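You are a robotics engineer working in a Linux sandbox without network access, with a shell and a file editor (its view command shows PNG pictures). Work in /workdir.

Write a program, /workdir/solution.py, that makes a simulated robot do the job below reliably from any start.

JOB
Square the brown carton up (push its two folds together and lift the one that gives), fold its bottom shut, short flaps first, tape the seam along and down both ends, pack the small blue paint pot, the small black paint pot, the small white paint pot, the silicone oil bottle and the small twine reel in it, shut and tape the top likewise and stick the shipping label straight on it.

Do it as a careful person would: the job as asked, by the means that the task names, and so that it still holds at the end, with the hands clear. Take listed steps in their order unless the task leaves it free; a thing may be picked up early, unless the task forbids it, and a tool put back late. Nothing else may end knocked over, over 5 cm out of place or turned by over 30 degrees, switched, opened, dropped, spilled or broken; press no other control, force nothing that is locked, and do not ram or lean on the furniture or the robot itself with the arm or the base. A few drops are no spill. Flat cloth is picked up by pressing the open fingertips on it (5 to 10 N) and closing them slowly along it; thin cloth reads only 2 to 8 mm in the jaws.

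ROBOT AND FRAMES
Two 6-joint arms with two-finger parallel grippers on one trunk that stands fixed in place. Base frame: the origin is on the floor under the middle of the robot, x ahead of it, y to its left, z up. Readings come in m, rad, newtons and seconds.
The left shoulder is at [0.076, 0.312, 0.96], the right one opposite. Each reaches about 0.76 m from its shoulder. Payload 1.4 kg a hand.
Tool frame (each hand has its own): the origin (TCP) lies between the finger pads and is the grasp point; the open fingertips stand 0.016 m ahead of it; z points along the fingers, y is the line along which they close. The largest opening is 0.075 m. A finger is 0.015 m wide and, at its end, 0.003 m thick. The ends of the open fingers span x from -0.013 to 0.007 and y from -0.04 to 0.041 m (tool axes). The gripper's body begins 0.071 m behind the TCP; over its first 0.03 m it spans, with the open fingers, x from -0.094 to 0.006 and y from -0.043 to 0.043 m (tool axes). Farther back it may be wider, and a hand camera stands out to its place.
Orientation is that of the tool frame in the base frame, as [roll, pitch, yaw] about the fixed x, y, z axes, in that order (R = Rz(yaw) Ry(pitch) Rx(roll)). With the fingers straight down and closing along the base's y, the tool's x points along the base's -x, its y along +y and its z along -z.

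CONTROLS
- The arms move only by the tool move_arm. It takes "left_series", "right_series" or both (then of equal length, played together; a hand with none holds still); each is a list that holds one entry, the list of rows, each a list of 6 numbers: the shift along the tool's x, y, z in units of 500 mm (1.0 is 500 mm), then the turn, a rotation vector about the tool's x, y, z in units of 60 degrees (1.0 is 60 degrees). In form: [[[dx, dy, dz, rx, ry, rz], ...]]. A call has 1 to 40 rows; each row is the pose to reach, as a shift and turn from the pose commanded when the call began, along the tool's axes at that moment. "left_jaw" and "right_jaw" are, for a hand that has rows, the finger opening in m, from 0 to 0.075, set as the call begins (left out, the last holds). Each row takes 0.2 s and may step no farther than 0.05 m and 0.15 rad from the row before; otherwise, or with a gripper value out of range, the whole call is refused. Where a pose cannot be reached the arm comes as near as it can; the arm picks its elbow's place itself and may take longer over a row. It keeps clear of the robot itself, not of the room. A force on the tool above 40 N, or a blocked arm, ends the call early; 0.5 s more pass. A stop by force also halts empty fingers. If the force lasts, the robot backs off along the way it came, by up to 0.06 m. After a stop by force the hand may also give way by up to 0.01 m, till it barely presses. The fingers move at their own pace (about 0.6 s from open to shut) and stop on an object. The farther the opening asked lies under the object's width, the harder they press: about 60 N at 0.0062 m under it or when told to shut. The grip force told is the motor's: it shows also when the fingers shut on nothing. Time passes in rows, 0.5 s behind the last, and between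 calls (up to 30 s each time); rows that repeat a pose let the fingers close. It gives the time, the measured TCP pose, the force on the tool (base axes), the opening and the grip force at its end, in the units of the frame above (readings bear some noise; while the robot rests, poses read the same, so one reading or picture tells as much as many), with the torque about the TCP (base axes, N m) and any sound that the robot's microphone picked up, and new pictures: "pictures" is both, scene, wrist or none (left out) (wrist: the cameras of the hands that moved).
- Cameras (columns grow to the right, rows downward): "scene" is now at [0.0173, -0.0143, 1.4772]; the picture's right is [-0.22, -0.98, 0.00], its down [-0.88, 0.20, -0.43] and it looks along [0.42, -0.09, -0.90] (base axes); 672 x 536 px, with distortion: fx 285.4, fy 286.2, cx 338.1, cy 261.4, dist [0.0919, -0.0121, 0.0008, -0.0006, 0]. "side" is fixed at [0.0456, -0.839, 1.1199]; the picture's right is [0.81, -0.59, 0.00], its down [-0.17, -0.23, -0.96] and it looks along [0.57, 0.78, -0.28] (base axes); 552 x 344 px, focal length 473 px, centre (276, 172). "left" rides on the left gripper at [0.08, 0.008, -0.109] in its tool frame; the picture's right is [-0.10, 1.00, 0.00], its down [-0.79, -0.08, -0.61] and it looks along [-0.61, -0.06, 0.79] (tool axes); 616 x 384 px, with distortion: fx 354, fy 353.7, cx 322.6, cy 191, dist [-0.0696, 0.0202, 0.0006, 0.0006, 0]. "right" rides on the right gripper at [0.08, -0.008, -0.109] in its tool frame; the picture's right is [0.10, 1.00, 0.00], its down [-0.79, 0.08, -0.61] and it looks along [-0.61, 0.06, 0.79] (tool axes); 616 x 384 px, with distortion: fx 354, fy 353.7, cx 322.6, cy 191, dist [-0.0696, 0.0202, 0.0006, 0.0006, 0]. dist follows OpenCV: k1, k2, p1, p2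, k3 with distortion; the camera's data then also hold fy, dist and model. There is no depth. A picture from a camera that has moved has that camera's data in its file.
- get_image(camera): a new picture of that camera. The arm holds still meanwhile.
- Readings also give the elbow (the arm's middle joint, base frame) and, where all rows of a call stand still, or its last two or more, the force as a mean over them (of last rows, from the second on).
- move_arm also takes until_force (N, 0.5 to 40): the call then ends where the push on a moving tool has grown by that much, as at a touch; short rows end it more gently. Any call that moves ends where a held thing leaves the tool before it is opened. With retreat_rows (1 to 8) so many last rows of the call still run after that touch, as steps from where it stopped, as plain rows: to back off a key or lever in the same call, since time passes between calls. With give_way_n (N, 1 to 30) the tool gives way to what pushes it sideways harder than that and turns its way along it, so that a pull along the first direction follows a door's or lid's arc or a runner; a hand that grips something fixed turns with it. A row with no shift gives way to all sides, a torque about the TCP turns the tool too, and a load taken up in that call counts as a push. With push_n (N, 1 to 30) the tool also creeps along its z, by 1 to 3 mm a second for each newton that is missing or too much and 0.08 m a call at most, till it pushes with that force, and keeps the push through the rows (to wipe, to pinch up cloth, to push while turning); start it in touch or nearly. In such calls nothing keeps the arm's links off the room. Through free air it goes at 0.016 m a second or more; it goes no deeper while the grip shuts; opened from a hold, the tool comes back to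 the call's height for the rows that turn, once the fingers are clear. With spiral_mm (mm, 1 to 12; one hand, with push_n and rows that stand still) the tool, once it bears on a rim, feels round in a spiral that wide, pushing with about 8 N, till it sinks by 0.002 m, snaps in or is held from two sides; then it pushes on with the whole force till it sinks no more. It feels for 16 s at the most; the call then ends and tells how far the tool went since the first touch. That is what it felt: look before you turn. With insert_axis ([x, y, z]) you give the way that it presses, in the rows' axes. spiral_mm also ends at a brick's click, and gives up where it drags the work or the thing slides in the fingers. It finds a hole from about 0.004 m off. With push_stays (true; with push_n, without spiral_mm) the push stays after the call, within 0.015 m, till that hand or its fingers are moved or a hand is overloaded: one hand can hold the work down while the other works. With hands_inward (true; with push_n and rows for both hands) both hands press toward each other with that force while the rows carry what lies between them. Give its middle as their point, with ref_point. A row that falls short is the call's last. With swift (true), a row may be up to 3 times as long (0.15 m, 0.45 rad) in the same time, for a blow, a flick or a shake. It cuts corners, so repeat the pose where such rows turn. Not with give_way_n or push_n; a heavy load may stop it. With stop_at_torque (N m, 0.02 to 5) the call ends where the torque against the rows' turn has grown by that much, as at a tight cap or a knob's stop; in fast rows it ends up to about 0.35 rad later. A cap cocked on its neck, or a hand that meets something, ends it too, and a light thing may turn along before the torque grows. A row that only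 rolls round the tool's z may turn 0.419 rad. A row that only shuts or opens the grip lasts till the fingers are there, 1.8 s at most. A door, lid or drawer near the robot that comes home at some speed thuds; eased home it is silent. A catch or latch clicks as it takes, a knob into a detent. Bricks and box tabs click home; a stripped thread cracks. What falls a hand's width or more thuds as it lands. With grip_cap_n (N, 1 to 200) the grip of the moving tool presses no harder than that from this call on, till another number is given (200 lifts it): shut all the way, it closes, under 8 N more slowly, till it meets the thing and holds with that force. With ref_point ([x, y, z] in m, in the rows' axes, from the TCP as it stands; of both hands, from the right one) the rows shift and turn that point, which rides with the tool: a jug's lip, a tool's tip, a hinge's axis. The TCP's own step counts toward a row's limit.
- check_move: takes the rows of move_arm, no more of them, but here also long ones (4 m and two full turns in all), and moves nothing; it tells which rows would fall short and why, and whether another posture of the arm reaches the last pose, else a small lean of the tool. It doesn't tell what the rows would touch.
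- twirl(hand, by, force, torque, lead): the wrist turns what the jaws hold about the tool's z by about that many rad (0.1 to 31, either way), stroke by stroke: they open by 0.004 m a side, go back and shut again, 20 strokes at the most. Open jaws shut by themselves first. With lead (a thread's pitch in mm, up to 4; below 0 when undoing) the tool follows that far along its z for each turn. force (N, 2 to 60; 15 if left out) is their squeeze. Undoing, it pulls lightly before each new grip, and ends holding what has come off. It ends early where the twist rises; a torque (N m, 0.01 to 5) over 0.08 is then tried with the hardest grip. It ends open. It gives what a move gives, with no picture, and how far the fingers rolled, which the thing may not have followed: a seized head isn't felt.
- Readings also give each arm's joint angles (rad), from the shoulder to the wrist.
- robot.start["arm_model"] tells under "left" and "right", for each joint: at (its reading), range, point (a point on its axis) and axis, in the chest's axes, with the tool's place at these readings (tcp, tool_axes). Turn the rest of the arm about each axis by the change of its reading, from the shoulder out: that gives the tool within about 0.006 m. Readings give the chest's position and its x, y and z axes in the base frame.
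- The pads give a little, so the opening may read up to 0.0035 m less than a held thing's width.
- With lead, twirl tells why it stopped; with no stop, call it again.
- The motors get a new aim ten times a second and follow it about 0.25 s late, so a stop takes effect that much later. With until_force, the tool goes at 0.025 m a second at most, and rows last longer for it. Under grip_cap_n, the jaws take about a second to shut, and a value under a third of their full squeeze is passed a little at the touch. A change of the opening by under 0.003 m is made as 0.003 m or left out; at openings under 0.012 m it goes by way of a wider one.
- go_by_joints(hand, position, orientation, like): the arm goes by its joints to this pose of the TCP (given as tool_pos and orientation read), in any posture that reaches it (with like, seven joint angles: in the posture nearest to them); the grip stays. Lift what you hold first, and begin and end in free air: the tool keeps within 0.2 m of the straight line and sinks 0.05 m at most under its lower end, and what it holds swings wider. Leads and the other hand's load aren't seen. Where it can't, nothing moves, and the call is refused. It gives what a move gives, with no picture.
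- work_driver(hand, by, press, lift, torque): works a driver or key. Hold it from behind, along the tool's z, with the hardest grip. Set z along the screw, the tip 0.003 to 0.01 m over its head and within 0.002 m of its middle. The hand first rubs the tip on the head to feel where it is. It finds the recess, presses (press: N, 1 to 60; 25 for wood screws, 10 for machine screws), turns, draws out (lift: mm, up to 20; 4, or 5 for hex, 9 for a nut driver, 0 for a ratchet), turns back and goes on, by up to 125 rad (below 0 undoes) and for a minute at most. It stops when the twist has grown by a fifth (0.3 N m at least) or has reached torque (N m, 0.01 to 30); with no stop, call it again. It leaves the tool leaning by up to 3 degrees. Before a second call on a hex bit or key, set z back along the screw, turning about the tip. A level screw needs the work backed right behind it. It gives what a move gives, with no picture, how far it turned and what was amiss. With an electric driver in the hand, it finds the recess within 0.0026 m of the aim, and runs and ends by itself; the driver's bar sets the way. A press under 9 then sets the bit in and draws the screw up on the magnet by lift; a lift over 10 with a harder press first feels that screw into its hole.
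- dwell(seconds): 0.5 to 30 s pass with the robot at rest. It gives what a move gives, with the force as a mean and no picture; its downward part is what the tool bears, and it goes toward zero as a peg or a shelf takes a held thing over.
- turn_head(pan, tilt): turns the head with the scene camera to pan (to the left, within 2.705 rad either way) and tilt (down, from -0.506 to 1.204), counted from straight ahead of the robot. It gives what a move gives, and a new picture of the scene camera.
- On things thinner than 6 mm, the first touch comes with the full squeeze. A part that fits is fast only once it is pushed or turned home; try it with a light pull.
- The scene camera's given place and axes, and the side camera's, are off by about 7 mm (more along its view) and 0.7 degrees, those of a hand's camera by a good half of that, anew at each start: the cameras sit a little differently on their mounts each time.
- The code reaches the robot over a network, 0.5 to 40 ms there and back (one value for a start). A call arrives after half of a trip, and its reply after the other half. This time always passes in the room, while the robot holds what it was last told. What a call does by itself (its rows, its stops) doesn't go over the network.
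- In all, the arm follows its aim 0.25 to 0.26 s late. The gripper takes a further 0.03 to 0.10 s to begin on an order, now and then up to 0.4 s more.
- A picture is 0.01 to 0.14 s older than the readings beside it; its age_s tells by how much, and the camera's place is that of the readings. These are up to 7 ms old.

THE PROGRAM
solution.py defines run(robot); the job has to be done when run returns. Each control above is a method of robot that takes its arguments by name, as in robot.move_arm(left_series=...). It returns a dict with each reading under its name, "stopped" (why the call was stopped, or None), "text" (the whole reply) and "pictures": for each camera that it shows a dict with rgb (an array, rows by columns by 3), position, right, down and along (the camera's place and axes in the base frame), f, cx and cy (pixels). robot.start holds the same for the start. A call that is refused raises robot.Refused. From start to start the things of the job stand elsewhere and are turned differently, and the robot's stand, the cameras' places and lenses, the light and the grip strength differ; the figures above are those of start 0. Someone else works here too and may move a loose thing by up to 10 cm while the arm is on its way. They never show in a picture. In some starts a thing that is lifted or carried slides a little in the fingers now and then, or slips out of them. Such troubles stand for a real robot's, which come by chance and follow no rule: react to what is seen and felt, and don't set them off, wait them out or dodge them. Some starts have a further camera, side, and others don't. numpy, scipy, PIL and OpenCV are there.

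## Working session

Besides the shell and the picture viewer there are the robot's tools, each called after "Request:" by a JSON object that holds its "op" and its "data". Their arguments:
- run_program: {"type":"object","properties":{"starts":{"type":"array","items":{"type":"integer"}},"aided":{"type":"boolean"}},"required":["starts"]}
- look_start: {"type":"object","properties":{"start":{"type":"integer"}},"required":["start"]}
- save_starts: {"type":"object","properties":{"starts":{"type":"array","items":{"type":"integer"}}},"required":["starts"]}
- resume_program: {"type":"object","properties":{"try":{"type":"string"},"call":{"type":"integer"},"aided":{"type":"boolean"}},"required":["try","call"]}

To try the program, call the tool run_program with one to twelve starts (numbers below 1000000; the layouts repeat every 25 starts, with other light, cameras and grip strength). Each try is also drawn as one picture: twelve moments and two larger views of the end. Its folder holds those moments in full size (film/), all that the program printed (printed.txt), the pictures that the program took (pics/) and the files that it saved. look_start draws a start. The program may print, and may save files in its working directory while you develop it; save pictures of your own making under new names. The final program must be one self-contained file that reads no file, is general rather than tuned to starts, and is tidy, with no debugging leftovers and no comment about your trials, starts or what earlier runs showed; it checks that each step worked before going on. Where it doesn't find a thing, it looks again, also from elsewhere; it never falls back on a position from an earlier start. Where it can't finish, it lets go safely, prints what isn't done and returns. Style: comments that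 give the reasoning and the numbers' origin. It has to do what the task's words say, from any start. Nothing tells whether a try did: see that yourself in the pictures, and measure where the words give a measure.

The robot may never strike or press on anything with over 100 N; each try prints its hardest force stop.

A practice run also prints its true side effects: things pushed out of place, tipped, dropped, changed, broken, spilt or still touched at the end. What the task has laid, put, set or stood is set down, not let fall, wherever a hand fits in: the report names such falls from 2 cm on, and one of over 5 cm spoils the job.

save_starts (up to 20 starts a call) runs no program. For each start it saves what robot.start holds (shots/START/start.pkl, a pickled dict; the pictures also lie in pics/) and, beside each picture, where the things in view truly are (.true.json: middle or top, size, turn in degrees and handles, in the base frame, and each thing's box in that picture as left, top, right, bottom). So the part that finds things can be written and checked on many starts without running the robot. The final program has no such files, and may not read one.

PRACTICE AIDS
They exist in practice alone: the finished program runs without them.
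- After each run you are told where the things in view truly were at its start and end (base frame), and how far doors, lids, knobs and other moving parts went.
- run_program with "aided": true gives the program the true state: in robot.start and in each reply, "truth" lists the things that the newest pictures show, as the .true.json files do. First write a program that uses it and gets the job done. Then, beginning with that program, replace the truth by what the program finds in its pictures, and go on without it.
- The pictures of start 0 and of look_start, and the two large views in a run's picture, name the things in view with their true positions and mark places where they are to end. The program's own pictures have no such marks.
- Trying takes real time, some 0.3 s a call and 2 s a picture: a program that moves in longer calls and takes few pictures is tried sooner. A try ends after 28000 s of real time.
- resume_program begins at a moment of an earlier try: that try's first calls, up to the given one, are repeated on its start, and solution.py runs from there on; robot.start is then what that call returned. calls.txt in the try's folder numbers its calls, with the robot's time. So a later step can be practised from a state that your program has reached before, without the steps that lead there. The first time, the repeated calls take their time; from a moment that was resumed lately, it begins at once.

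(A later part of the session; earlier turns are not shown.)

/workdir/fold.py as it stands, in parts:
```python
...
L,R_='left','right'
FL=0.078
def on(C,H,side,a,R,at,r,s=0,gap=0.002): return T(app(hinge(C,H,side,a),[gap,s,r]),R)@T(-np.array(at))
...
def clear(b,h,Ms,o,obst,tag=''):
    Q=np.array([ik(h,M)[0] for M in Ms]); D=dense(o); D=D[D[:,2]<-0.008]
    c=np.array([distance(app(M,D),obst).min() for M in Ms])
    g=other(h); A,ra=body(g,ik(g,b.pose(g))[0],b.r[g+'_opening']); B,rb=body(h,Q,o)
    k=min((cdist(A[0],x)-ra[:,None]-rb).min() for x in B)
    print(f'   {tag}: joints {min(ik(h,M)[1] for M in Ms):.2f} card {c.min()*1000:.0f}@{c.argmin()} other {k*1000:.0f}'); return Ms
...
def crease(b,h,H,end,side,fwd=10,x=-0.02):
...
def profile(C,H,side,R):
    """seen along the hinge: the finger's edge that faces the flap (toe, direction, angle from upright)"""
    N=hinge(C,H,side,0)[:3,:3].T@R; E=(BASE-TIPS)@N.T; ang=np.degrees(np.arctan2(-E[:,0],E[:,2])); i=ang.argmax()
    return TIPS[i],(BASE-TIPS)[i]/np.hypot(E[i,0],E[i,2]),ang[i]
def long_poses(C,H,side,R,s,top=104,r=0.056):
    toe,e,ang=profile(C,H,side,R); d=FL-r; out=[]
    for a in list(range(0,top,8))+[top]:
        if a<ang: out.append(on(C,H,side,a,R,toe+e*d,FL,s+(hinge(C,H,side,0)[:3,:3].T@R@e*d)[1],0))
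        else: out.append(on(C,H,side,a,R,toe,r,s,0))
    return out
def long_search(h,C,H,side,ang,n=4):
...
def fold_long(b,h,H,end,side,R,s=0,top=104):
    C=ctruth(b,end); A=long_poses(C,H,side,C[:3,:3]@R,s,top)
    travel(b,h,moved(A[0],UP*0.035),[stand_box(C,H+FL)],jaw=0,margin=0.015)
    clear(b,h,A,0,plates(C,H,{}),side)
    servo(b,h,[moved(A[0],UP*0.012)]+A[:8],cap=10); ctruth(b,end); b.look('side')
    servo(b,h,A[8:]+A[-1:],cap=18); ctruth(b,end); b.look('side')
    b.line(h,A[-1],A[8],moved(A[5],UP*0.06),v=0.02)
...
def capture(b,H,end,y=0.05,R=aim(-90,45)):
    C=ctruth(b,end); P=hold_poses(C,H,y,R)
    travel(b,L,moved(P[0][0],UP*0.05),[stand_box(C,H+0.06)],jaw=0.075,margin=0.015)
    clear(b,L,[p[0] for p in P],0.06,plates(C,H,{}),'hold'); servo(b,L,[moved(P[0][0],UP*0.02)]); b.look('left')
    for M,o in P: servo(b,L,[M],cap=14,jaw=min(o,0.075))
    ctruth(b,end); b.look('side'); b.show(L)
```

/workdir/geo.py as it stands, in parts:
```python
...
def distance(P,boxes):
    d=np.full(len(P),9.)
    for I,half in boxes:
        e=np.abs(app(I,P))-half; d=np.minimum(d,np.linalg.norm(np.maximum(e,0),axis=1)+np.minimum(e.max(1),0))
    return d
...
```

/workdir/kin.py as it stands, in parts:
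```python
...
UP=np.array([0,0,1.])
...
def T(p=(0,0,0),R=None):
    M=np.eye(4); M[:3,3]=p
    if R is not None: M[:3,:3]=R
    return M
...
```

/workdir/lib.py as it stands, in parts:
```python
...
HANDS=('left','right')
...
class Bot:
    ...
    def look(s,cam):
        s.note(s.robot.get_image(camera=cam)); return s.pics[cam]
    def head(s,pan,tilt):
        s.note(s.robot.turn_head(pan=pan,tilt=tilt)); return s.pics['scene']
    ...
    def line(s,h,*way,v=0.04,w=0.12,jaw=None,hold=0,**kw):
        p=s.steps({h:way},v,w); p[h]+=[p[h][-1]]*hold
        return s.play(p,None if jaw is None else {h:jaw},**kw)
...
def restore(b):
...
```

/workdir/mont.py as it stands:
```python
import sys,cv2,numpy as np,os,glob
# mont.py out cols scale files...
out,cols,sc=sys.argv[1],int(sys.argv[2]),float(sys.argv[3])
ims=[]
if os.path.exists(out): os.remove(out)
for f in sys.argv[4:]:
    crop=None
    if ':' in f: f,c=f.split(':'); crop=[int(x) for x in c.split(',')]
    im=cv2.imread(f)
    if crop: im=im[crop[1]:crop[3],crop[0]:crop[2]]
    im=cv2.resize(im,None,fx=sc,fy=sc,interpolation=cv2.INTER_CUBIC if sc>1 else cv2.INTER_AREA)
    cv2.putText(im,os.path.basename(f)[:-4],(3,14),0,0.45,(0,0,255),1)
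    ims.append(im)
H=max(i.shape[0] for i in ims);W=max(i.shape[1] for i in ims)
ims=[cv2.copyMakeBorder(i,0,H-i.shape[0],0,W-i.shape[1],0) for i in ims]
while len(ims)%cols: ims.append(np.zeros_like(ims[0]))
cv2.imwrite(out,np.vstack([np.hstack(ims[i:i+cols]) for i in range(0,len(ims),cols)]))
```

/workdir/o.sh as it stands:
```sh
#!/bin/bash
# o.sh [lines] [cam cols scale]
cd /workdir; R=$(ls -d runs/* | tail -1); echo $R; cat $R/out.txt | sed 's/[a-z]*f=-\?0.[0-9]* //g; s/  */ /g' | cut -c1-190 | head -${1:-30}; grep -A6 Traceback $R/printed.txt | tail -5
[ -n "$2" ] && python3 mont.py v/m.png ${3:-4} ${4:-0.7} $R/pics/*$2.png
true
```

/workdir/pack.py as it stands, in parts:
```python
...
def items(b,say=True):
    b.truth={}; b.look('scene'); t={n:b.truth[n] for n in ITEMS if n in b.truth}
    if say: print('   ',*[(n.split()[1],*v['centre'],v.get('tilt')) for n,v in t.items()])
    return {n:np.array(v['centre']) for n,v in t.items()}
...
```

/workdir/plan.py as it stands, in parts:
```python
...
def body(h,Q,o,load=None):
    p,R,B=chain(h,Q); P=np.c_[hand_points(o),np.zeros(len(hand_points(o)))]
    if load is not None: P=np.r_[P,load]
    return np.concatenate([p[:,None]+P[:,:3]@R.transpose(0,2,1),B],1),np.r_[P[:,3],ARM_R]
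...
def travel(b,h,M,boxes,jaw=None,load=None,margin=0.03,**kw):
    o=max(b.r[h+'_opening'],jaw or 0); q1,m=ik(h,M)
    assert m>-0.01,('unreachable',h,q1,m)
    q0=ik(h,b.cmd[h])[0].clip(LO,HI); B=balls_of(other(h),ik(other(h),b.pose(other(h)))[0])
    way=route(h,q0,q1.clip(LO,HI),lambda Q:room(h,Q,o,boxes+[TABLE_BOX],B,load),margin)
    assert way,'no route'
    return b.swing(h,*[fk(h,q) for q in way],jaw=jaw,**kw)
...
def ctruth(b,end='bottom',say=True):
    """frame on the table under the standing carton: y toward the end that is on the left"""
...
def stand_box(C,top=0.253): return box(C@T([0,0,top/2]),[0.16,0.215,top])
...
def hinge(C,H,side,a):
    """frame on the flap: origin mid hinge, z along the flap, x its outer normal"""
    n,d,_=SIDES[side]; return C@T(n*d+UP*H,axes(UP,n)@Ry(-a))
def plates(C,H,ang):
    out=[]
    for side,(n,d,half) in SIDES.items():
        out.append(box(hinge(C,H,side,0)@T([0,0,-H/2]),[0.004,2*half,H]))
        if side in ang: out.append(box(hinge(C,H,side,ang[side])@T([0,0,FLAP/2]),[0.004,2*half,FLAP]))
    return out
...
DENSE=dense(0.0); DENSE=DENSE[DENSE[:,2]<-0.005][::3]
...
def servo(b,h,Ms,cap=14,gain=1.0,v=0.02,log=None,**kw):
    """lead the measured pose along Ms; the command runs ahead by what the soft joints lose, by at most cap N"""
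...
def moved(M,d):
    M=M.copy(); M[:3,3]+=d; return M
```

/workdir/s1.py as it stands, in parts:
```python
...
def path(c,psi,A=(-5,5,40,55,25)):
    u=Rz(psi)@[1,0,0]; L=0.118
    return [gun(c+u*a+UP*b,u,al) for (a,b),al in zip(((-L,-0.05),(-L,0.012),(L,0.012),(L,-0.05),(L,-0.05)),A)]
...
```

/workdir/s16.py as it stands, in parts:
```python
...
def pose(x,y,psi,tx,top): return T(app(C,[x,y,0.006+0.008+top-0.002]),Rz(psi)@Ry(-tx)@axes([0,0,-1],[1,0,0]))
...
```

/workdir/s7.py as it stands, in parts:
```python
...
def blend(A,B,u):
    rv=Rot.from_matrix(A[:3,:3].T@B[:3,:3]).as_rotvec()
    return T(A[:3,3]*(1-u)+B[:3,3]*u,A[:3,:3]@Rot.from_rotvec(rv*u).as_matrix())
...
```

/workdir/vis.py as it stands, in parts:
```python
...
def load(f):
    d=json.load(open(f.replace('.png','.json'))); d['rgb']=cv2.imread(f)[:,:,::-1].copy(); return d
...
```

Request:
{"op": "resume_program", "data": {"try": "runs/047_start15", "call": 428, "aided": true}}

```text
start 15: the program ran to its end; ended at 605 s after 176 calls; force stops 1, the hardest at 40 N; side effects: none; picture: runs/048_start15/film.png
truly, at the start (base frame, m): brown carton middle [0.475, -0.122, 0.742], turned -90.0 degrees; small blue paint pot middle [0.383, 0.095, 0.776], turned 95.0 degrees; brown carton inside top [0.43, -0.122, 0.821], turned -90.0 degrees; small black paint pot middle [0.366, 0.171, 0.776], turned 103.0 degrees; small white paint pot middle [0.349, 0.247, 0.776], turned 111.0 degrees; silicone oil bottle middle [0.454, 0.144, 0.783], turned 103.0 degrees; small twine reel middle [0.434, 0.232, 0.772], turned -77.0 degrees; shipping label middle [0.589, 0.14, 0.815], turned -90.0 degrees; brown carton left bottom flap middle [0.389, -0.094, 0.748], turned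 to 0.0 degrees (shut 90.0, open 0.0); brown carton front bottom flap middle [0.385, -0.122, 0.742], turned to 0.0 degrees (shut 90.0, open 0.0); brown carton left wall middle [0.475, -0.094, 0.748], turned to 2.0 degrees (shut 90.0, open 0.0); brown carton back bottom flap middle [0.385, -0.277, 0.751], turned to 0.0 degrees (shut 90.0, open 0.0); brown carton right bottom flap middle [0.389, -0.305, 0.744], turned to -0.0 degrees (shut 90.0, open 0.0); brown carton back wall middle [0.475, -0.277, 0.751], turned to 178.0 degrees (shut 90.0, open 0.0); brown carton right wall middle [0.475, -0.305, 0.744], turned to 2.0 degrees (shut 90.0, open 0.0); brown carton left top flap middle [0.561, -0.094, 0.748], turned to 0.0 degrees (shut 90.0, open 0.0)
truly, at the end (base frame, m): brown carton middle [0.525, -0.194, 0.792], turned -99.0 degrees; small blue paint pot middle [0.474, -0.271, 0.778], turned 42.0 degrees; small black paint pot middle [0.388, -0.258, 0.779], turned 51.0 degrees; small white paint pot middle [0.497, -0.197, 0.773], turned 65.0 degrees; silicone oil bottle middle [0.442, -0.233, 0.785], turned 51.0 degrees; small twine reel middle [0.412, -0.187, 0.771], turned -137.0 degrees; shipping label middle [0.589, 0.14, 0.815], turned -90.0 degrees; brown carton right top flap middle [0.431, -0.291, 0.879], turned to -0.1 degrees (shut 90.0, open 0.0); red tape gun middle [0.428, -0.556, 0.769], turned 24.0 degrees; brown carton right wall middle [0.43, -0.291, 0.793], turned to 87.5 degrees (shut 90.0, open 0.0); brown carton back top flap middle [0.368, -0.177, 0.884], turned to -0.4 degrees (shut 90.0, open 0.0); brown carton right bottom flap middle [0.434, -0.252, 0.746], turned to 89.7 degrees (shut 90.0, open 0.0); brown carton back wall middle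 [0.367, -0.177, 0.794], turned to 92.5 degrees (shut 90.0, open 0.0); brown carton front top flap middle [0.526, -0.194, 0.882], turned to -1.0 degrees (shut 90.0, open 0.0); order board middle [0.407, 0.18, 0.743], turned 102.0 degrees; brown carton back bottom flap middle [0.405, -0.183, 0.743], turned to 89.9 degrees (shut 90.0, open 0.0)
truly, parts that move: brown carton left bottom flap turns from 90 (shut) to 0 (open) degrees: 0 at the start, 0 to 90 on the way, 89.7 at the end; brown carton front bottom flap turns from 90 (shut) to 0 (open) degrees: 0 at the start, 0 to 89.4 on the way, 89.4 at the end; brown carton left wall turns from 90 (shut) to 0 (open) degrees: 2 at the start, 2 to 87.5 on the way, 87.5 at the end; brown carton back bottom flap turns from 90 (shut) to 0 (open) degrees: 0 at the start, 0 to 90.1 on the way, 89.9 at the end; brown carton right bottom flap turns from 90 (shut) to 0 (open) degrees: -0 at the start, -0 to 90 on the way, 89.7 at the end; brown carton back wall turns from 90 (shut) to 0 (open) degrees: 178 at the start, 92.5 to 178 on the way, 92.5 at the end; brown carton right wall turns from 90 (shut) to 0 (open) degrees: 2 at the start, 2 to 87.5 on the way, 87.5 at the end; brown carton left top flap turns from 90 (shut) to 0 (open) degrees: 0 at the start, -5.2 to 0.7 on the way, 0.4 at the end
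```

```bash
cd /workdir; ./o.sh 60 right 5 0.45
```

```text
runs/048_start15
restored from /workdir/runs/047_start15/log.pkl
 C [ 0.449 -0.183 0.84 ] -8 fb=89.3 lb=89.7 rb=89.7 lw=87.5 rw=87.5
 ('blue', 0.383, 0.095, 0.776, 0) ('black', 0.366, 0.171, 0.776, 0) ('white', 0.349, 0.247, 0.776, 0) ('twine', 0.434, 0.232, 0.772, 0) ('oil', 0.454, 0.144, 0.783, 0)
 r off [ 1. 3. -2.] F [-1.6, -4.7, -0.8]
 r off [-1. -2. -2.] F [-0.8, -1.7, 0.2]
[7] t404.1 right p [0.383 0.094 0.8 ] err [-1. 0.7 4.5] [ 0.6 -0.2 0. ] F [-0.7, 0.3, 0.7] o 0.037 19.8 
 C [ 0.449 -0.183 0.844] -8 bb=90.0 lb=89.7 lw=87.5
 small blue paint pot: joints 0.08 card -1@4 other 469
 r off [-0. -0. -1.] F [-0.8, 0.4, -0.6]
 ('blue', 0.478, -0.27, 0.778, 1) ('black', 0.366, 0.171, 0.776, 0) ('white', 0.349, 0.247, 0.776, 0) ('twine', 0.434, 0.232, 0.772, 0) ('oil', 0.454, 0.144, 0.783, 0)
 l off [-0. -1. 0.] F [0.8, 0.5, 0.1]
 l off [ 0. 0. -0.] F [0.6, 0.9, 0.8]
[22] t429.1 left p [0.366 0.172 0.8 ] err [ 9.1 -0.5 7.2] [-0.7 -1.4 -0.3] F [0.0, -0.2, 3.6] o 0.0381 17.4 
 l off [ 1. -2. 4.] F [-0.1, -0.1, 5.1]
 ('blue', 0.478, -0.272, 0.778, 1) ('black', 0.406, 0.009, 0.77, 0) ('white', 0.349, 0.247, 0.776, 0) ('twine', 0.434, 0.232, 0.772, 0) ('oil', 0.454, 0.144, 0.783, 0)
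 r off [1. 1. 4.] F [0.0, -0.8, 0.7]
 r off [-1. -1. -1.] F [-1.3, -0.9, 1.0]
[34] t451.0 right p [0.406 0.006 0.798] err [-0.2 0. 2.8] [ 0.4 -0.2 -0.3] F [-1.5, -1.3, 0.4] o 0.0364 20.1 
 C [ 0.45 -0.187 0.84 ] -7 bb=90.0 fb=89.3 lb=89.7 lw=87.5
 small black paint pot: joints 0.08 card -1@4 other 469
 r off [-2. -0. 1.] F [0.3, -0.2, 1.1]
 ('blue', 0.477, -0.272, 0.779, 1) ('black', 0.391, -0.261, 0.778, 1) ('white', 0.349, 0.247, 0.776, 0) ('twine', 0.434, 0.232, 0.772, 0) ('oil', 0.454, 0.144, 0.783, 0)
 l off [-2. -0. 0.] F [1.1, 0.8, 0.6]
 l off [-1. 0. -2.] F [-0.6, 0.8, 0.7]
[49] t474.4 left p [0.348 0.247 0.799] err [8.1 0. 6.2] [-0.7 -1.2 -0.5] F [-1.0, 0.1, 2.4] o 0.0384 18.0 
 l off [ 6. -5. 22.] F [-0.6, 0.8, 13.2]
 ('blue', 0.477, -0.272, 0.779, 1) ('black', 0.391, -0.261, 0.778, 1) ('white', 0.411, 0.008, 0.77, 0) ('twine', 0.434, 0.232, 0.772, 0) ('oil', 0.454, 0.144, 0.783, 0)
 r off [3. 3. 4.] F [-1.3, -1.1, 0.4]
 r off [-3. -3. -5.] F [-1.9, -2.1, -0.2]
[61] t496.9 right p [0.41 0.006 0.798] err [ 0.2 -0.2 2.3] [ 0.4 -0.1 0.1] F [-0.5, -1.6, 0.1] o 0.0364 19.1 
 C [ 0.447 -0.187 0.84 ] -7 bb=89.9 fb=89.3 lb=89.7 lw=87.5 rw=87.5
 small white paint pot: joints 0.10 card -1@4 other 443
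 r off [-0. -1. 1.] F [-0.2, -0.3, 3.1]
 ('blue', 0.477, -0.272, 0.778, 1) ('black', 0.392, -0.261, 0.779, 1) ('white', 0.499, -0.198, 0.773, 0) ('twine', 0.434, 0.232, 0.772, 0) ('oil', 0.454, 0.144, 0.783, 0)
 l off [ 8. -1. 6.] F [-0.3, 0.2, 1.6]
 l off [-2. 1. -3.] F [-1.7, 1.1, 1.0]
[76] t520.5 left p [0.432 0.232 0.79 ] err [ 6.7 -1. 8.3] [-0.6 -1. -0.5] F [-0.9, -0.3, 1.3] o 0.0417 16.3 
 l off [ 0. -0. 0.] F [-1.5, 2.9, 1.1]
 ('blue', 0.477, -0.272, 0.778, 1) ('black', 0.392, -0.261, 0.779, 1) ('white', 0.499, -0.198, 0.773, 0) ('twine', 0.405, 0.013, 0.766, 0) ('oil', 0.454, 0.144, 0.783, 0)
 r off [-1. -0. 4.] F [0.5, 1.6, 0.6]
 r off [-2. -3. -7.] F [-0.6, 0.6, -1.0]
[88] t542.4 right p [0.404 0.01 0.784] err [-1. 0.2 -2.5] [ 0.2 0.4 -0.1] F [0.2, 1.7, 0.1] o 0.0423 17.6 
 C [ 0.449 -0.187 0.84 ] -7 bb=89.9 fb=89.3 lb=89.7 lw=87.5 rw=87.5
 small twine reel: joints 0.13 card -2@4 other 441
 r off [6. 3. 7.] F [-1.6, -3.4, 2.2]
 ('blue', 0.474, -0.271, 0.778, 1) ('black', 0.388, -0.258, 0.779, 1) ('white', 0.497, -0.198, 0.773, 0) ('twine', 0.412, -0.187, 0.771, 1) ('oil', 0.454, 0.144, 0.783, 0)
 l off [ 6. -1. 6.] F [-0.1, 0.2, 1.0]
 l off [-0. 0. -1.] F [-0.3, 0.0, 0.0]
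[103] t566.6 left p [0.453 0.143 0.814] err [ 9.6 -0.9 12. ] [-0.9 -1.2 -0.4] F [-0.5, -0.4, 0.7] o 0.0302 17.6 
 l off [-0. 1. 1.] F [0.1, 0.6, 4.4]
 ('blue', 0.474, -0.271, 0.778, 1) ('black', 0.388, -0.258, 0.779, 1) ('white', 0.497, -0.197, 0.773, 0) ('twine', 0.412, -0.187, 0.771, 1) ('oil', 0.404, 0.013, 0.777, 0)
 r off [-2. -3. -2.] F [2.4, 1.3, -0.4]
 r off [ 0. 1. -1.] F [0.4, 0.5, -0.3]
[115] t588.6 right p [0.404 0.013 0.813] err [ 1.6 -1.2 1.7] [-0.1 -0.2 -0.1] F [-0.2, -0.4, -0.1] o 0.0185 16.7 
 C [ 0.446 -0.185 0.84 ] -9 bb=89.9 fb=89.3 lb=89.7 lw=87.5 rw=87.5
 silicone oil bottle: joints 0.06 card 16@4 other 459
 r off [ 0. -0. 3.] F [0.1, 0.8, 5.0]
 ('blue', 0.474, -0.271, 0.778, 1) ('black', 0.388, -0.258, 0.779, 1) ('white', 0.497, -0.197, 0.773, 0) ('twine', 0.412, -0.187, 0.771, 1) ('oil', 0.442, -0.233, 0.785, 1)
 C [ 0.446 -0.185 0.844] -9 rb=89.7 rw=87.5
```

View /workdir/v/m.png

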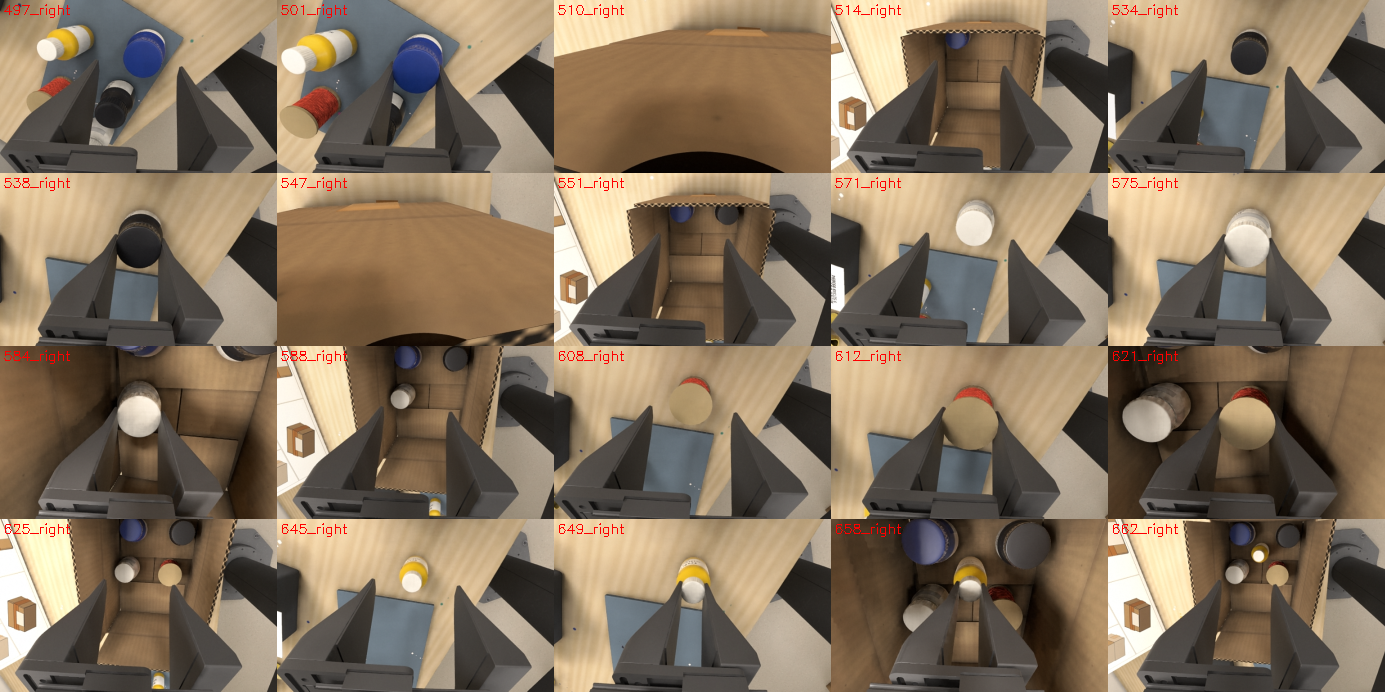

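```bash
cd /workdir; tail -1 runs/048_start15/calls.txt; cat > s17.py <<'E'
from fold import *
for cx,cy,yaw,H in ((0.446,-0.185,-9,0.101),(0.48,-0.24,0,0.177),(0.50,-0.28,5,0.101)):
    C=T([cx,cy,0.74],Rz(yaw)); res=[]
    obst=plates(C,H,dict(far=0))[-1:]+sum((plates(C,H,dict(near=a))[-1:] for a in (0,30,60,90)),[])
    obst=[box(hinge(C,H,s,a)@T([0,0,0.039]),[0.004,0.21,0.078]) for s,a in (('far',0),('near',0),('near',30),('near',60),('near',90))]
    A=long_poses(C,H,'near',C[:3,:3]@aim(-88,48,-90),0,92); QA=iks('left',A)[0]; PA,ra=body('left',QA[::3],0)
    for hd,t,r in itertools.product(range(30,121,10),range(20,81,10),range(-120,121,30)):
        R=C[:3,:3]@aim(hd,t,r); a=profile(C,H,'right',R)[2]
        if not 45<a<75: continue
        Ms=long_poses(C,H,'right',R,0.033,96); m=iks('right',[moved(Ms[0],UP*0.03)]+Ms)[1].min()
        if m<0.1: continue
        c=min(min(distance(app(M,DENSE),obst[:2]).min() for M in Ms),distance(app(Ms[-1],DENSE),obst).min())
        P,rb=body('right',ik('right',Ms[-1])[0],0); k=min((cdist(x,P[0])-ra[:,None]-rb).min() for x in PA)
        res.append((min(m,0.3)+20*min(c,0.02)+5*min(k,0.04)-abs(a-60)/200,hd,t,r,round(a),round(float(m),2),round(c*1000),round(k*1000)))
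    res.sort(key=lambda x:-x[0]); print(Ms[-1][:3,3],[x[1:] for x in res[:5]])
E
python3 s17.py
```

```text
604 604.7 s get_image
[ 0.462 -0.256  0.843] [(30, 70, -90, 65, 0.1, -2, 5)]
[ 0.507 -0.307  0.919] []
[ 0.533 -0.345  0.843] []
```

```bash
cd /workdir; ls runs/040_start15 | head; cat runs/040_start15/out.txt | sed 's/[a-z]*f=-\?0.[0-9]* //g; s/  */ /g' | cut -c1-150 | head -24; python3 - <<'E'
from fold import *
C=T([0.46,-0.23,0.74])
print(profile(C,0.177,'far',aim(-10,38,-90)),profile(C,0.177,'near',aim(-88,48,-90)))
for h in HANDS:
  for side in ('near','far'): print(h,side,long_search(h,C,0.177,side,{},5))
E
```

```text
calls.txt
film
film.png
log.pkl
out.txt
pics
printed.txt
solution.py
restored from /workdir/runs/039_start15/log.pkl
 C [ 0.404 -0.185 0.916] 12 bb=-3.7 lb=92.8 rb=89.1 lw=87.5 rw=87.5
 C [ 0.404 -0.185 0.916] 12 bb=-3.7 lb=92.8 rb=89.1 rw=87.5
 near: joints 0.72 card 18@13 other 140
 l off [-1. 1. -7.] F [-2.8, 0.7, 5.2]
 C [ 0.435 -0.184 0.916] 17 bb=-3.6 fb=65.0 lb=89.1 rb=89.1 ft=-1.3 lw=90.1 rw=90.1
 l off [ 3. -7. 23.] F [-2.6, 4.7, 20.9]
 C [ 0.449 -0.187 0.916] 18 bb=-3.6 fb=89.5 lb=90.0 rb=90.1 ft=-1.6 lw=92.3 rw=92.3
 C [ 0.451 -0.185 0.916] 20 fb=47.8 lb=89.1 rb=89.6 lw=87.5 rw=87.5
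 far: joints 0.71 card 28@13 other 205
 r off [18. 6. 30.] F [1.3, 1.0, 15.1]
 C [ 0.43 -0.194 0.916] 20 bb=14.1 fb=47.8 lb=89.1 rb=89.6 bt=-1.3 lw=87.5 rw=87.5
 r off [6. 3. 9.] F [-0.1, 0.5, 11.8]
 C [ 0.433 -0.193 0.916] 20 bb=88.6 fb=64.2 lb=89.6 rb=89.7 bt=5.4 lw=87.6 rw=87.6
 C [ 0.422 -0.196 0.916] 20 bb=48.6 fb=47.8 lb=89.2 rb=89.6 lw=87.5 rw=87.5
 C [ 0.422 -0.196 0.92 ] 20 bb=48.6 fb=47.8 rb=89.6 ft=1.3 lw=87.5 rw=87.5
 hold: joints 0.51 card 39@5 other 190
 l off [ 1. -0. -1.] F [-1.4, 1.7, -1.6]
 l off [ 5. -6. 7.] F [0.5, -1.8, 2.6]
 l off [ 4. -5. 11.] F [1.0, -1.1, 3.4]
 l off [ 3. -4. 14.] F [1.2, -0.3, 4.6]
 l off [ 2. -4. 16.] F [0.6, 0.1, 6.3]
 l off [ 2. -4. 12.] F [-0.4, 1.0, 8.6]
 l off [ 2. -4. 17.] F [-0.8, 1.6, 10.8]
(array([0.006, 0.003, 0.016]), array([ 0.   ,  0.261, -0.975]), np.float64(52.572607022457234)) (array([-0.012,  0.003,  0.016]), array([-0.895,  0.292, -1.089]), np.float64(59.20579332275311))
left near [(-105.0, 70.0, 0.0, 56.0, 0.18, 20.0), (-75.0, 50.0, -90.0, 52.0, 0.33, 13.0), (-90.0, 80.0, 0.0, 57.0, 0.75, 5.0), (-105.0, 80.0, 0.0, 71.0, 0.43, 4.0), (-90.0, 60.0, -90.0, 72.0, 0.26, 6.0)]
left far []
right near [(75.0, 50.0, 90.0, 52.0, 0.31, 20.0), (75.0, 60.0, 90.0, 63.0, 0.3, 3.0), (75.0, 50.0, 120.0, 59.0, 0.31, -2.0), (60.0, 70.0, 90.0, 65.0, 0.35, -2.0), (60.0, 70.0, 120.0, 53.0, 0.34, -2.0)]
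right far [(-30.0, 50.0, 60.0, 62.0, 0.4, 26.0), (30.0, 50.0, -60.0, 62.0, 0.73, 20.0), (-15.0, 50.0, -60.0, 61.0, 0.89, 24.0), (15.0, 50.0, 60.0, 61.0, 0.79, 27.0), (-15.0, 60.0, 0.0, 61.0, 0.74, 26.0)]
```

```bash
cd /workdir; sed -i 's/range(30,121,10),range(20,81,10),range(-120,121,30)/range(-90,31,10),range(10,61,5),range(-120,121,15)/; s/if not 45<a<75/if not 50<a<75/; s/-90),0,92)/-90),-0.035,92)/; s/if m<0.1/if m<0.05/' s17.py; python3 s17.py; python3 -c "
from fold import *
print(hinge(T(),0.1,'near',0)[:3,1])"
```

```text
[ 0.461 -0.253  0.846] [(-40, 15, -120, 52, 0.44, 13, 6), (-40, 20, -120, 56, 0.52, 6, 4), (-50, 20, -120, 57, 0.43, 3, 4), (20, 60, -90, 58, 0.36, -2, 22), (-30, 20, -105, 53, 0.58, 2, 6)]
[ 0.505 -0.305  0.922] [(-40, 25, -105, 57, 0.34, 3, 7), (-40, 20, -120, 56, 0.23, 6, 6), (-40, 25, -120, 60, 0.36, 2, 2), (-50, 25, -120, 61, 0.25, 5, 2), (-40, 15, -120, 52, 0.09, 13, 7)]
[ 0.531 -0.343  0.846] [(-40, 15, -120, 52, 0.38, 13, 14), (-40, 20, -120, 56, 0.47, 6, 10), (-50, 25, -120, 61, 0.58, 5, 2), (-40, 25, -105, 57, 0.65, 3, 10), (-50, 20, -120, 57, 0.45, 3, 11)]
[ 0. -1.  0.]
```

```bash
cd /workdir; cat >> fold.py <<'E'
def hold_right(b,H,end):
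    C=ctruth(b,end); R0=C[:3,:3]@aim(-40,17,-120); R1=C[:3,:3]@aim(35,18,-55)
    A=long_poses(C,H,'right',R0,0.035,88); A+=[on(C,H,'right',a,blend(T(R=R0),T(R=R1),u)[:3,:3],[0,0,0.016],0.056,0.035,0) for a,u in ((92,0.5),(96,1))]
    travel(b,R_,moved(A[0],UP*0.03),[stand_box(C,H+FL)],jaw=0,margin=0.015)
    clear(b,R_,A,0,plates(C,H,dict(near=0,far=0))[-4:],'hold right')
    servo(b,R_,[moved(A[0],UP*0.012)]+A[:8],cap=9); ctruth(b,end); b.look('side')
    servo(b,R_,A[8:],cap=12); ctruth(b,end); b.look('side')
E
cat > solution.py <<'E'
import sys; sys.path.insert(0,'/workdir')
from pack import *
def run(robot):
    sys.stdout=open('out.txt','w',buffering=1)
    b=Bot(robot); restore(b); H=0.101; end='top'
    b.head(-0.35,1.0)
    crease(b,R_,H,end,'left',10,-0.033)
    hold_right(b,H,end)
    fold_long(b,L,H,end,'near',aim(-88,48,-90),-0.045,92)
    b.line(R_,moved(b.pose(R_),[0,-0.02,0.12])); travel(b,L,T([0.3,0.2,0.98],aim(0,20)),[stand_box(ctruth(b,end),0.18)])
    fold_long(b,R_,H,end,'far',aim(-10,38,-90),0,92); travel(b,R_,T([0.33,-0.5,0.98],aim(0,20)),[stand_box(ctruth(b,end),0.18)])
    capture(b,H,end); items(b)
E
python3 dry.py 048_start15 604.7 0.446,-0.185,-9; grep joints /tmp/dry/out.txt
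```

```text
Traceback (most recent call last):
  File "/workdir/dry.py", line 25, in <module>
    ns={}; exec(compile(src,'solution.py','exec'),ns); ns['run'](Fake()); print('dry ok',file=sys.stderr)
                                                       ~~~~~~~~~^^^^^^^^
  File "solution.py", line 6, in run
    b.head(-0.35,1.0)
    ~~~~~~^^^^^^^^^^^
  File "/workdir/lib.py", line 28, in head
    s.note(s.robot.turn_head(pan=pan,tilt=tilt)); return s.pics['scene']
           ^^^^^^^^^^^^^^^^^
AttributeError: 'Fake' object has no attribute 'turn_head'
```

Request:
{"op": "resume_program", "data": {"try": "runs/048_start15", "call": 604, "aided": true}}

```text
start 15: the program crashed; ended at 685 s after 110 calls; force stops 0; side effects: none; picture: runs/049_start15/film.png
truly, at the start (base frame, m): brown carton middle [0.475, -0.122, 0.742], turned -90.0 degrees; small blue paint pot middle [0.383, 0.095, 0.776], turned 95.0 degrees; brown carton inside top [0.43, -0.122, 0.821], turned -90.0 degrees; small black paint pot middle [0.366, 0.171, 0.776], turned 103.0 degrees; small white paint pot middle [0.349, 0.247, 0.776], turned 111.0 degrees; silicone oil bottle middle [0.454, 0.144, 0.783], turned 103.0 degrees; small twine reel middle [0.434, 0.232, 0.772], turned -77.0 degrees; shipping label middle [0.589, 0.14, 0.815], turned -90.0 degrees; brown carton left bottom flap middle [0.389, -0.094, 0.748], turned to 0.0 degrees (shut 90.0, open 0.0); brown carton front bottom flap middle [0.385, -0.122, 0.742], turned to 0.0 degrees (shut 90.0, open 0.0); brown carton left wall middle [0.475, -0.094, 0.748], turned to 2.0 degrees (shut 90.0, open 0.0); brown carton back bottom flap middle [0.385, -0.277, 0.751], turned to 0.0 degrees (shut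 90.0, open 0.0); brown carton right bottom flap middle [0.389, -0.305, 0.744], turned to -0.0 degrees (shut 90.0, open 0.0); brown carton back wall middle [0.475, -0.277, 0.751], turned to 178.0 degrees (shut 90.0, open 0.0); brown carton right wall middle [0.475, -0.305, 0.744], turned to 2.0 degrees (shut 90.0, open 0.0); brown carton left top flap middle [0.561, -0.094, 0.748], turned to 0.0 degrees (shut 90.0, open 0.0)
truly, at the end (base frame, m): brown carton middle [0.518, -0.188, 0.792], turned -102.0 degrees; small white paint pot middle [0.476, -0.186, 0.773], turned 41.0 degrees; shipping label middle [0.589, 0.14, 0.815], turned -90.0 degrees; red tape gun middle [0.428, -0.556, 0.769], turned 24.0 degrees; order board middle [0.407, 0.18, 0.743], turned 102.0 degrees; brown carton right wall middle [0.417, -0.279, 0.793], turned to 87.5 degrees (shut 90.0, open 0.0); brown carton right top flap middle [0.424, -0.24, 0.841], turned to 88.7 degrees (shut 90.0, open 0.0); brown carton back top flap middle [0.391, -0.167, 0.87], turned to 48.4 degrees (shut 90.0, open 0.0); brown carton left wall middle [0.462, -0.07, 0.793], turned to 87.5 degrees (shut 90.0, open 0.0); brown carton front top flap middle [0.494, -0.183, 0.874], turned to 39.1 degrees (shut 90.0, open 0.0); brown carton left top flap middle [0.456, -0.109, 0.841], turned to 88.5 degrees (shut 90.0, open 0.0); label feeder middle [0.615, 0.14, 0.777], turned -90.0 degrees; brown carton back wall middle [0.362, -0.161, 0.794], turned to 92.5 degrees (shut 90.0, open 0.0); brown carton front bottom flap middle [0.479, -0.18, 0.742], turned to 89.5 degrees (shut 90.0, open 0.0); red painting t-shirt middle [0.656, -0.729, 0.775], its own corners (two of the hem, then the upper outer ends) [[0.596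, -0.753, 0.741], [0.647, -0.706, 0.741], [0.762, -0.74, 0.741], [0.68, -0.768, 0.741]], the middle of its top edge [0.672, -0.751, 0.816], 17% lying open
truly, parts that move: brown carton left bottom flap turns from 90 (shut) to 0 (open) degrees: 0 at the start, 0 to 89.7 on the way, 89.7 at the end; brown carton front bottom flap turns from 90 (shut) to 0 (open) degrees: 0 at the start, 0 to 89.5 on the way, 89.5 at the end; brown carton left wall turns from 90 (shut) to 0 (open) degrees: 2 at the start, 2 to 87.5 on the way, 87.5 at the end; brown carton back bottom flap turns from 90 (shut) to 0 (open) degrees: 0 at the start, 0 to 90 on the way, 89.6 at the end; brown carton right bottom flap turns from 90 (shut) to 0 (open) degrees: -0 at the start, -0 to 89.7 on the way, 89.7 at the end; brown carton back wall turns from 90 (shut) to 0 (open) degrees: 178 at the start, 92.5 to 178 on the way, 92.5 at the end; brown carton right wall turns from 90 (shut) to 0 (open) degrees: 2 at the start, 2 to 87.5 on the way, 87.5 at the end; brown carton left top flap turns from 90 (shut) to 0 (open) degrees: 0 at the start, -1.5 to 168.2 on the way, 88.5 at the end
Traceback (most recent call last):
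  File "solution.py", line 12, in run
    capture(b,H,end); items(b)
    ~~~~~~~^^^^^^^^^
  File "/workdir/fold.py", line 67, in capture
    travel(b,L,moved(P[0][0],UP*0.05),[stand_box(C,H+0.06)],jaw=0.075,margin=0.015)
    ~~~~~~^^^^^^^^^^^^^^^^^^^^^^^^^^^^^^^^^^^^^^^^^^^^^^^^^^^^^^^^^^^^^^^^^^^^^^^^^
  File "/workdir/plan.py", line 51, in travel
    assert m>-0.01,('unreachable',h,q1,m)
           ^^^^^^^
AssertionError: ('unreachable', 'left', array([ 0.684,  1.17 ,  0.24 ,  1.304,  0.89 , -0.944]), np.float64(-0.08274241236717716))
```

```bash
cd /workdir; ./o.sh 60 side 4 0.55
```

```text
runs/049_start15
NOT RESTORED
 C [ 0.447 -0.185 0.844] -9 bb=89.9 rb=89.7 rw=87.5
 left: joints 0.69 card 16@16 other 374
 left: joints 0.73 card 14@0 other 384
 r off [ 0. -1. 0.] F [0.2, 0.8, 5.4]
 C [ 0.445 -0.197 0.84 ] -9 bb=89.8 fb=89.4 lb=89.7 lt=44.9 lw=87.5
 r off [-7. -7. -4.] F [-2.5, -3.1, 4.3]
 C [ 0.444 -0.197 0.844] -9 bb=89.8 fb=89.4 lb=89.7 rb=89.7 lt=137.1 lw=87.5 rw=87.5
 r off [-3. -1. -3.] F [-2.2, -3.3, 1.4]
 C [ 0.447 -0.185 0.844] -12 bb=89.8 fb=89.4 lb=89.7 rb=89.7 lt=138.9 lw=87.5 rw=87.5
 r off [ 1. 3. -3.] F [-2.5, -2.2, 1.7]
 C [ 0.449 -0.175 0.844] -14 bb=89.7 fb=89.4 lb=89.7 rb=89.7 lt=139.5 lw=87.5 rw=87.5
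 r off [ 3. 6. -2.] F [1.1, -0.2, -0.2]
 C [ 0.45 -0.173 0.844] -15 bb=89.7 fb=89.4 lb=89.7 rb=89.7 lt=151.4 lw=87.5 rw=87.5
 r off [ 4. 7. -1.] F [-0.2, 0.0, -0.4]
 C [ 0.449 -0.177 0.843] -14 bb=89.7 fb=89.4 lb=89.7 rb=89.7 lt=168.2 lw=87.5 rw=87.5
[23] t624.9 right p [ 0.428 -0.071 0.819] err [6.9 0.3 4. ] [ 0.2 -1.3 -0.7] F [-0.2, 0.0, -0.4] o 0.0112 4.7 
 C [ 0.449 -0.178 0.84 ] -15 bb=89.7 fb=89.4 lb=89.7 rb=89.7 lt=87.4 lw=87.5 rw=87.5
 C [ 0.449 -0.178 0.84 ] -15 bb=89.7 fb=89.4 lb=89.7 rb=89.7 lt=87.4 lw=87.5 rw=87.5
 hold right: joints 0.52 card 12@11 other 462
 r off [4. 2. 1.] F [1.4, -0.3, 3.9]
 C [ 0.449 -0.178 0.84 ] -15 bb=89.7 fb=89.4 lb=89.7 rb=89.7 lt=87.4 rt=49.5 lw=87.5 rw=87.5
 r off [ 2. 8. -2.] F [1.4, 0.3, 2.5]
 C [ 0.449 -0.177 0.84 ] -14 bb=89.6 fb=89.4 rb=89.7 lt=87.3 rt=97.1 lw=87.5 rw=87.5
 C [ 0.449 -0.177 0.84 ] -14 bb=89.6 fb=89.4 rb=89.7 lt=87.3 rt=97.1 lw=87.5 rw=87.5
 near: joints 0.20 card 24@12 other 22
 l off [-1. -1. -2.] F [-0.9, 0.0, 5.2]
 C [ 0.449 -0.177 0.84 ] -14 bb=89.5 fb=89.5 bt=61.0 lt=87.3 rt=96.8 lw=87.5 rw=87.5
 l off [ 3. -4. 6.] F [0.7, -0.1, 9.8]
 C [ 0.449 -0.177 0.84 ] -14 bb=89.5 fb=89.5 bt=90.3 lt=90.3 rt=96.3 lw=87.5 rw=87.5
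 C [ 0.449 -0.177 0.84 ] -14 bb=89.5 fb=89.5 bt=48.5 lt=87.4 rt=88.7 lw=87.5 rw=87.5
 C [ 0.449 -0.177 0.84 ] -14 bb=89.5 fb=89.5 bt=48.5 lt=87.4 rt=88.7 lw=87.5 rw=87.5
 far: joints 0.89 card 39@12 other 206
 r off [-1. -2. 1.] F [0.6, -1.6, 4.2]
 C [ 0.444 -0.176 0.84 ] -14 bb=89.5 fb=89.5 bt=48.4 ft=52.6 lt=88.8 rt=88.7 lw=87.5 rw=87.5
 r off [ 6. -2. 6.] F [4.8, -3.7, 11.5]
 C [ 0.44 -0.175 0.84 ] -13 bb=89.6 fb=89.5 bt=59.4 ft=75.6 lt=89.3 rt=88.9 lw=87.5 rw=87.5
 C [ 0.44 -0.175 0.84 ] -12 bb=89.6 fb=89.5 bt=48.4 ft=39.1 lt=88.5 rt=88.7 lw=87.5 rw=87.5
 C [ 0.44 -0.175 0.84 ] -12 bb=89.6 fb=89.5 bt=48.4 ft=39.1 lt=88.5 rt=88.7 lw=87.5 rw=87.5
  File "<frozen runpy>", line 88, in _run_code
  File "solution.py", line 12, in run
    capture(b,H,end); items(b)
```

View /workdir/v/m.png

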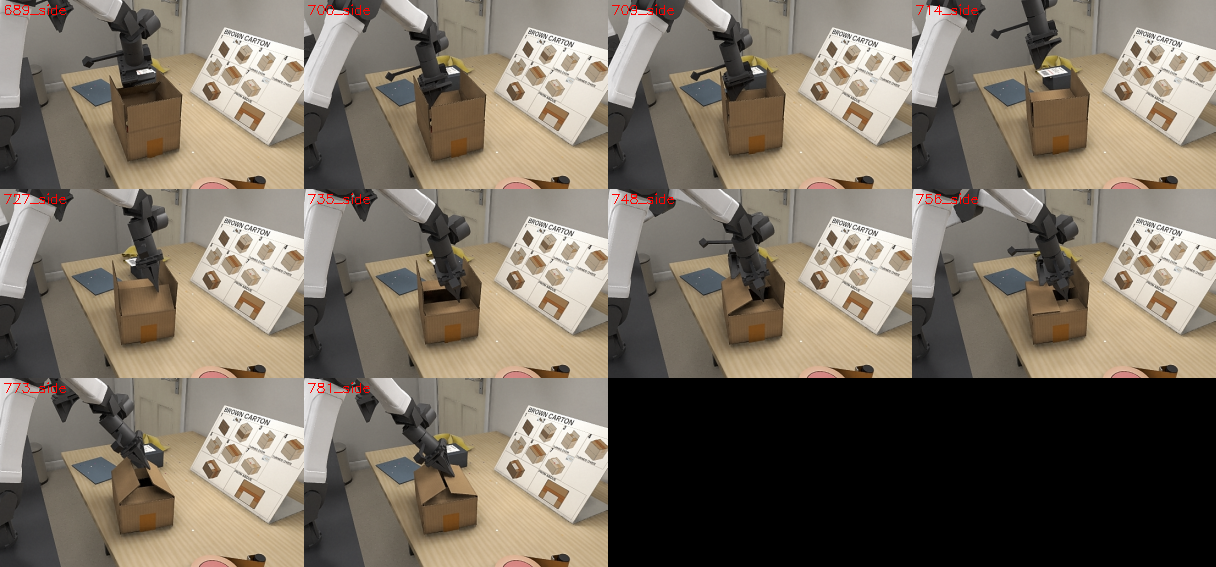

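```bash
cd /workdir; python3 - <<'E'
import json,glob,numpy as np
for s in range(25):
    t={}
    for f in glob.glob(f'shots/{s}/pics/*.true.json'):
        j=json.load(open(f))
        for x in (j if isinstance(j,list) else j['things']): t[x['name']]=x
    it=np.array([v['centre'][:2] for k,v in t.items() if any(w in k for w in ('pot','bottle','reel'))])
    f=lambda n:(' '.join(f'{v:5.2f}' for v in t[n]['centre'][:2])+f" {t[n]['yaw']:4.0f}") if n in t else ' '*16
    i=it[it[:,1].argmin()]
    print(f'{s:2d} C',f('brown carton'),'| item',len(it),f'{i[0]:5.2f}{i[1]:6.2f}','| lab',f('shipping label'),'| gun',f('red tape gun'),'| mat',f('order board'),sorted(set(k for k in t if not any(w in k for w in ('pot','bottle','reel','carton','label','gun','order')))))
E
```

```text
 0 C  0.50 -0.13  -96 | item 5  0.51  0.10 | lab  0.62  0.03  -87 | gun                  | mat                  []
 1 C  0.47 -0.13  -75 | item 5  0.42  0.08 | lab  0.65  0.11 -100 | gun                  | mat                  []
 2 C  0.50 -0.29  -90 | item 5  0.49 -0.07 | lab  0.64 -0.07  -88 | gun                  | mat                  []
 3 C  0.37 -0.21  -87 | item 5  0.39 -0.04 | lab  0.54 -0.02  -99 | gun                  | mat                  []
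 4 C  0.46 -0.19  -63 | item 5  0.49  0.03 | lab  0.61  0.08  -84 | gun                  | mat                  []
 5 C  0.44 -0.27  -87 | item 5  0.35  0.06 | lab  0.62  0.06  -97 | gun                  | mat                  []
 6 C  0.41 -0.09  -84 | item 5  0.43  0.10 | lab  0.55  0.13  -98 | gun                  | mat                  []
 7 C  0.47 -0.21  -77 | item 5  0.35  0.06 | lab  0.61  0.00  -94 | gun                  | mat                  []
 8 C  0.45 -0.09  -90 | item 5  0.45  0.09 | lab  0.57  0.16 -105 | gun                  | mat  0.38  0.13  179 []
 9 C  0.49 -0.25  -97 | item 5  0.49 -0.04 | lab  0.60 -0.03  -94 | gun                  | mat                  []
10 C  0.44 -0.10  -95 | item 5  0.41  0.12 | lab  0.54  0.19  -90 | gun                  | mat  0.37  0.20  -90 []
11 C  0.43 -0.22  -90 | item 5  0.39 -0.02 | lab  0.61  0.06  -96 | gun                  | mat                  []
12 C  0.48 -0.17 -103 | item 5  0.51  0.02 | lab  0.61  0.15 -108 | gun                  | mat                  []
13 C  0.41 -0.15  -74 | item 5  0.45  0.09 | lab  0.57  0.13 -100 | gun                  | mat  0.40  0.16  -83 []
14 C  0.51 -0.20  -65 | item 5  0.48  0.08 | lab  0.67  0.08 -106 | gun                  | mat                  []
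15 C  0.47 -0.12  -90 | item 5  0.38  0.10 | lab  0.59  0.14  -90 | gun                  | mat                  []
16 C                  | item 5  0.42  0.10 | lab  0.55  0.11  -85 | gun                  | mat  0.36  0.17  -81 []
17 C                  | item 5  0.45 -0.01 | lab  0.67  0.01  -94 | gun                  | mat  0.48  0.07   95 []
18 C  0.51 -0.14  -92 | item 5  0.51  0.02 | lab  0.64  0.09  -90 | gun                  | mat  0.47  0.10  -90 []
19 C  0.45 -0.28  -85 | item 5  0.31 -0.10 | lab  0.55 -0.01  -75 | gun                  | mat                  []
20 C  0.47 -0.23 -118 | item 5  0.41 -0.02 | lab  0.52  0.00  -87 | gun                  | mat  0.35  0.05  -81 []
21 C  0.48 -0.10  -93 | item 5  0.46  0.17 | lab  0.61  0.17  -64 | gun                  | mat  0.40  0.23  -74 []
22 C  0.51 -0.07  -85 | item 5  0.43  0.09 | lab  0.64  0.15  -94 | gun                  | mat  0.47  0.17   89 []
23 C  0.53 -0.17  -90 | item 5  0.51  0.02 | lab  0.64  0.09  -90 | gun                  | mat  0.47  0.10  -90 []
24 C  0.53 -0.17  -90 | item 5  0.51  0.02 | lab  0.64  0.09  -90 | gun                  | mat  0.47  0.10  -90 []
```

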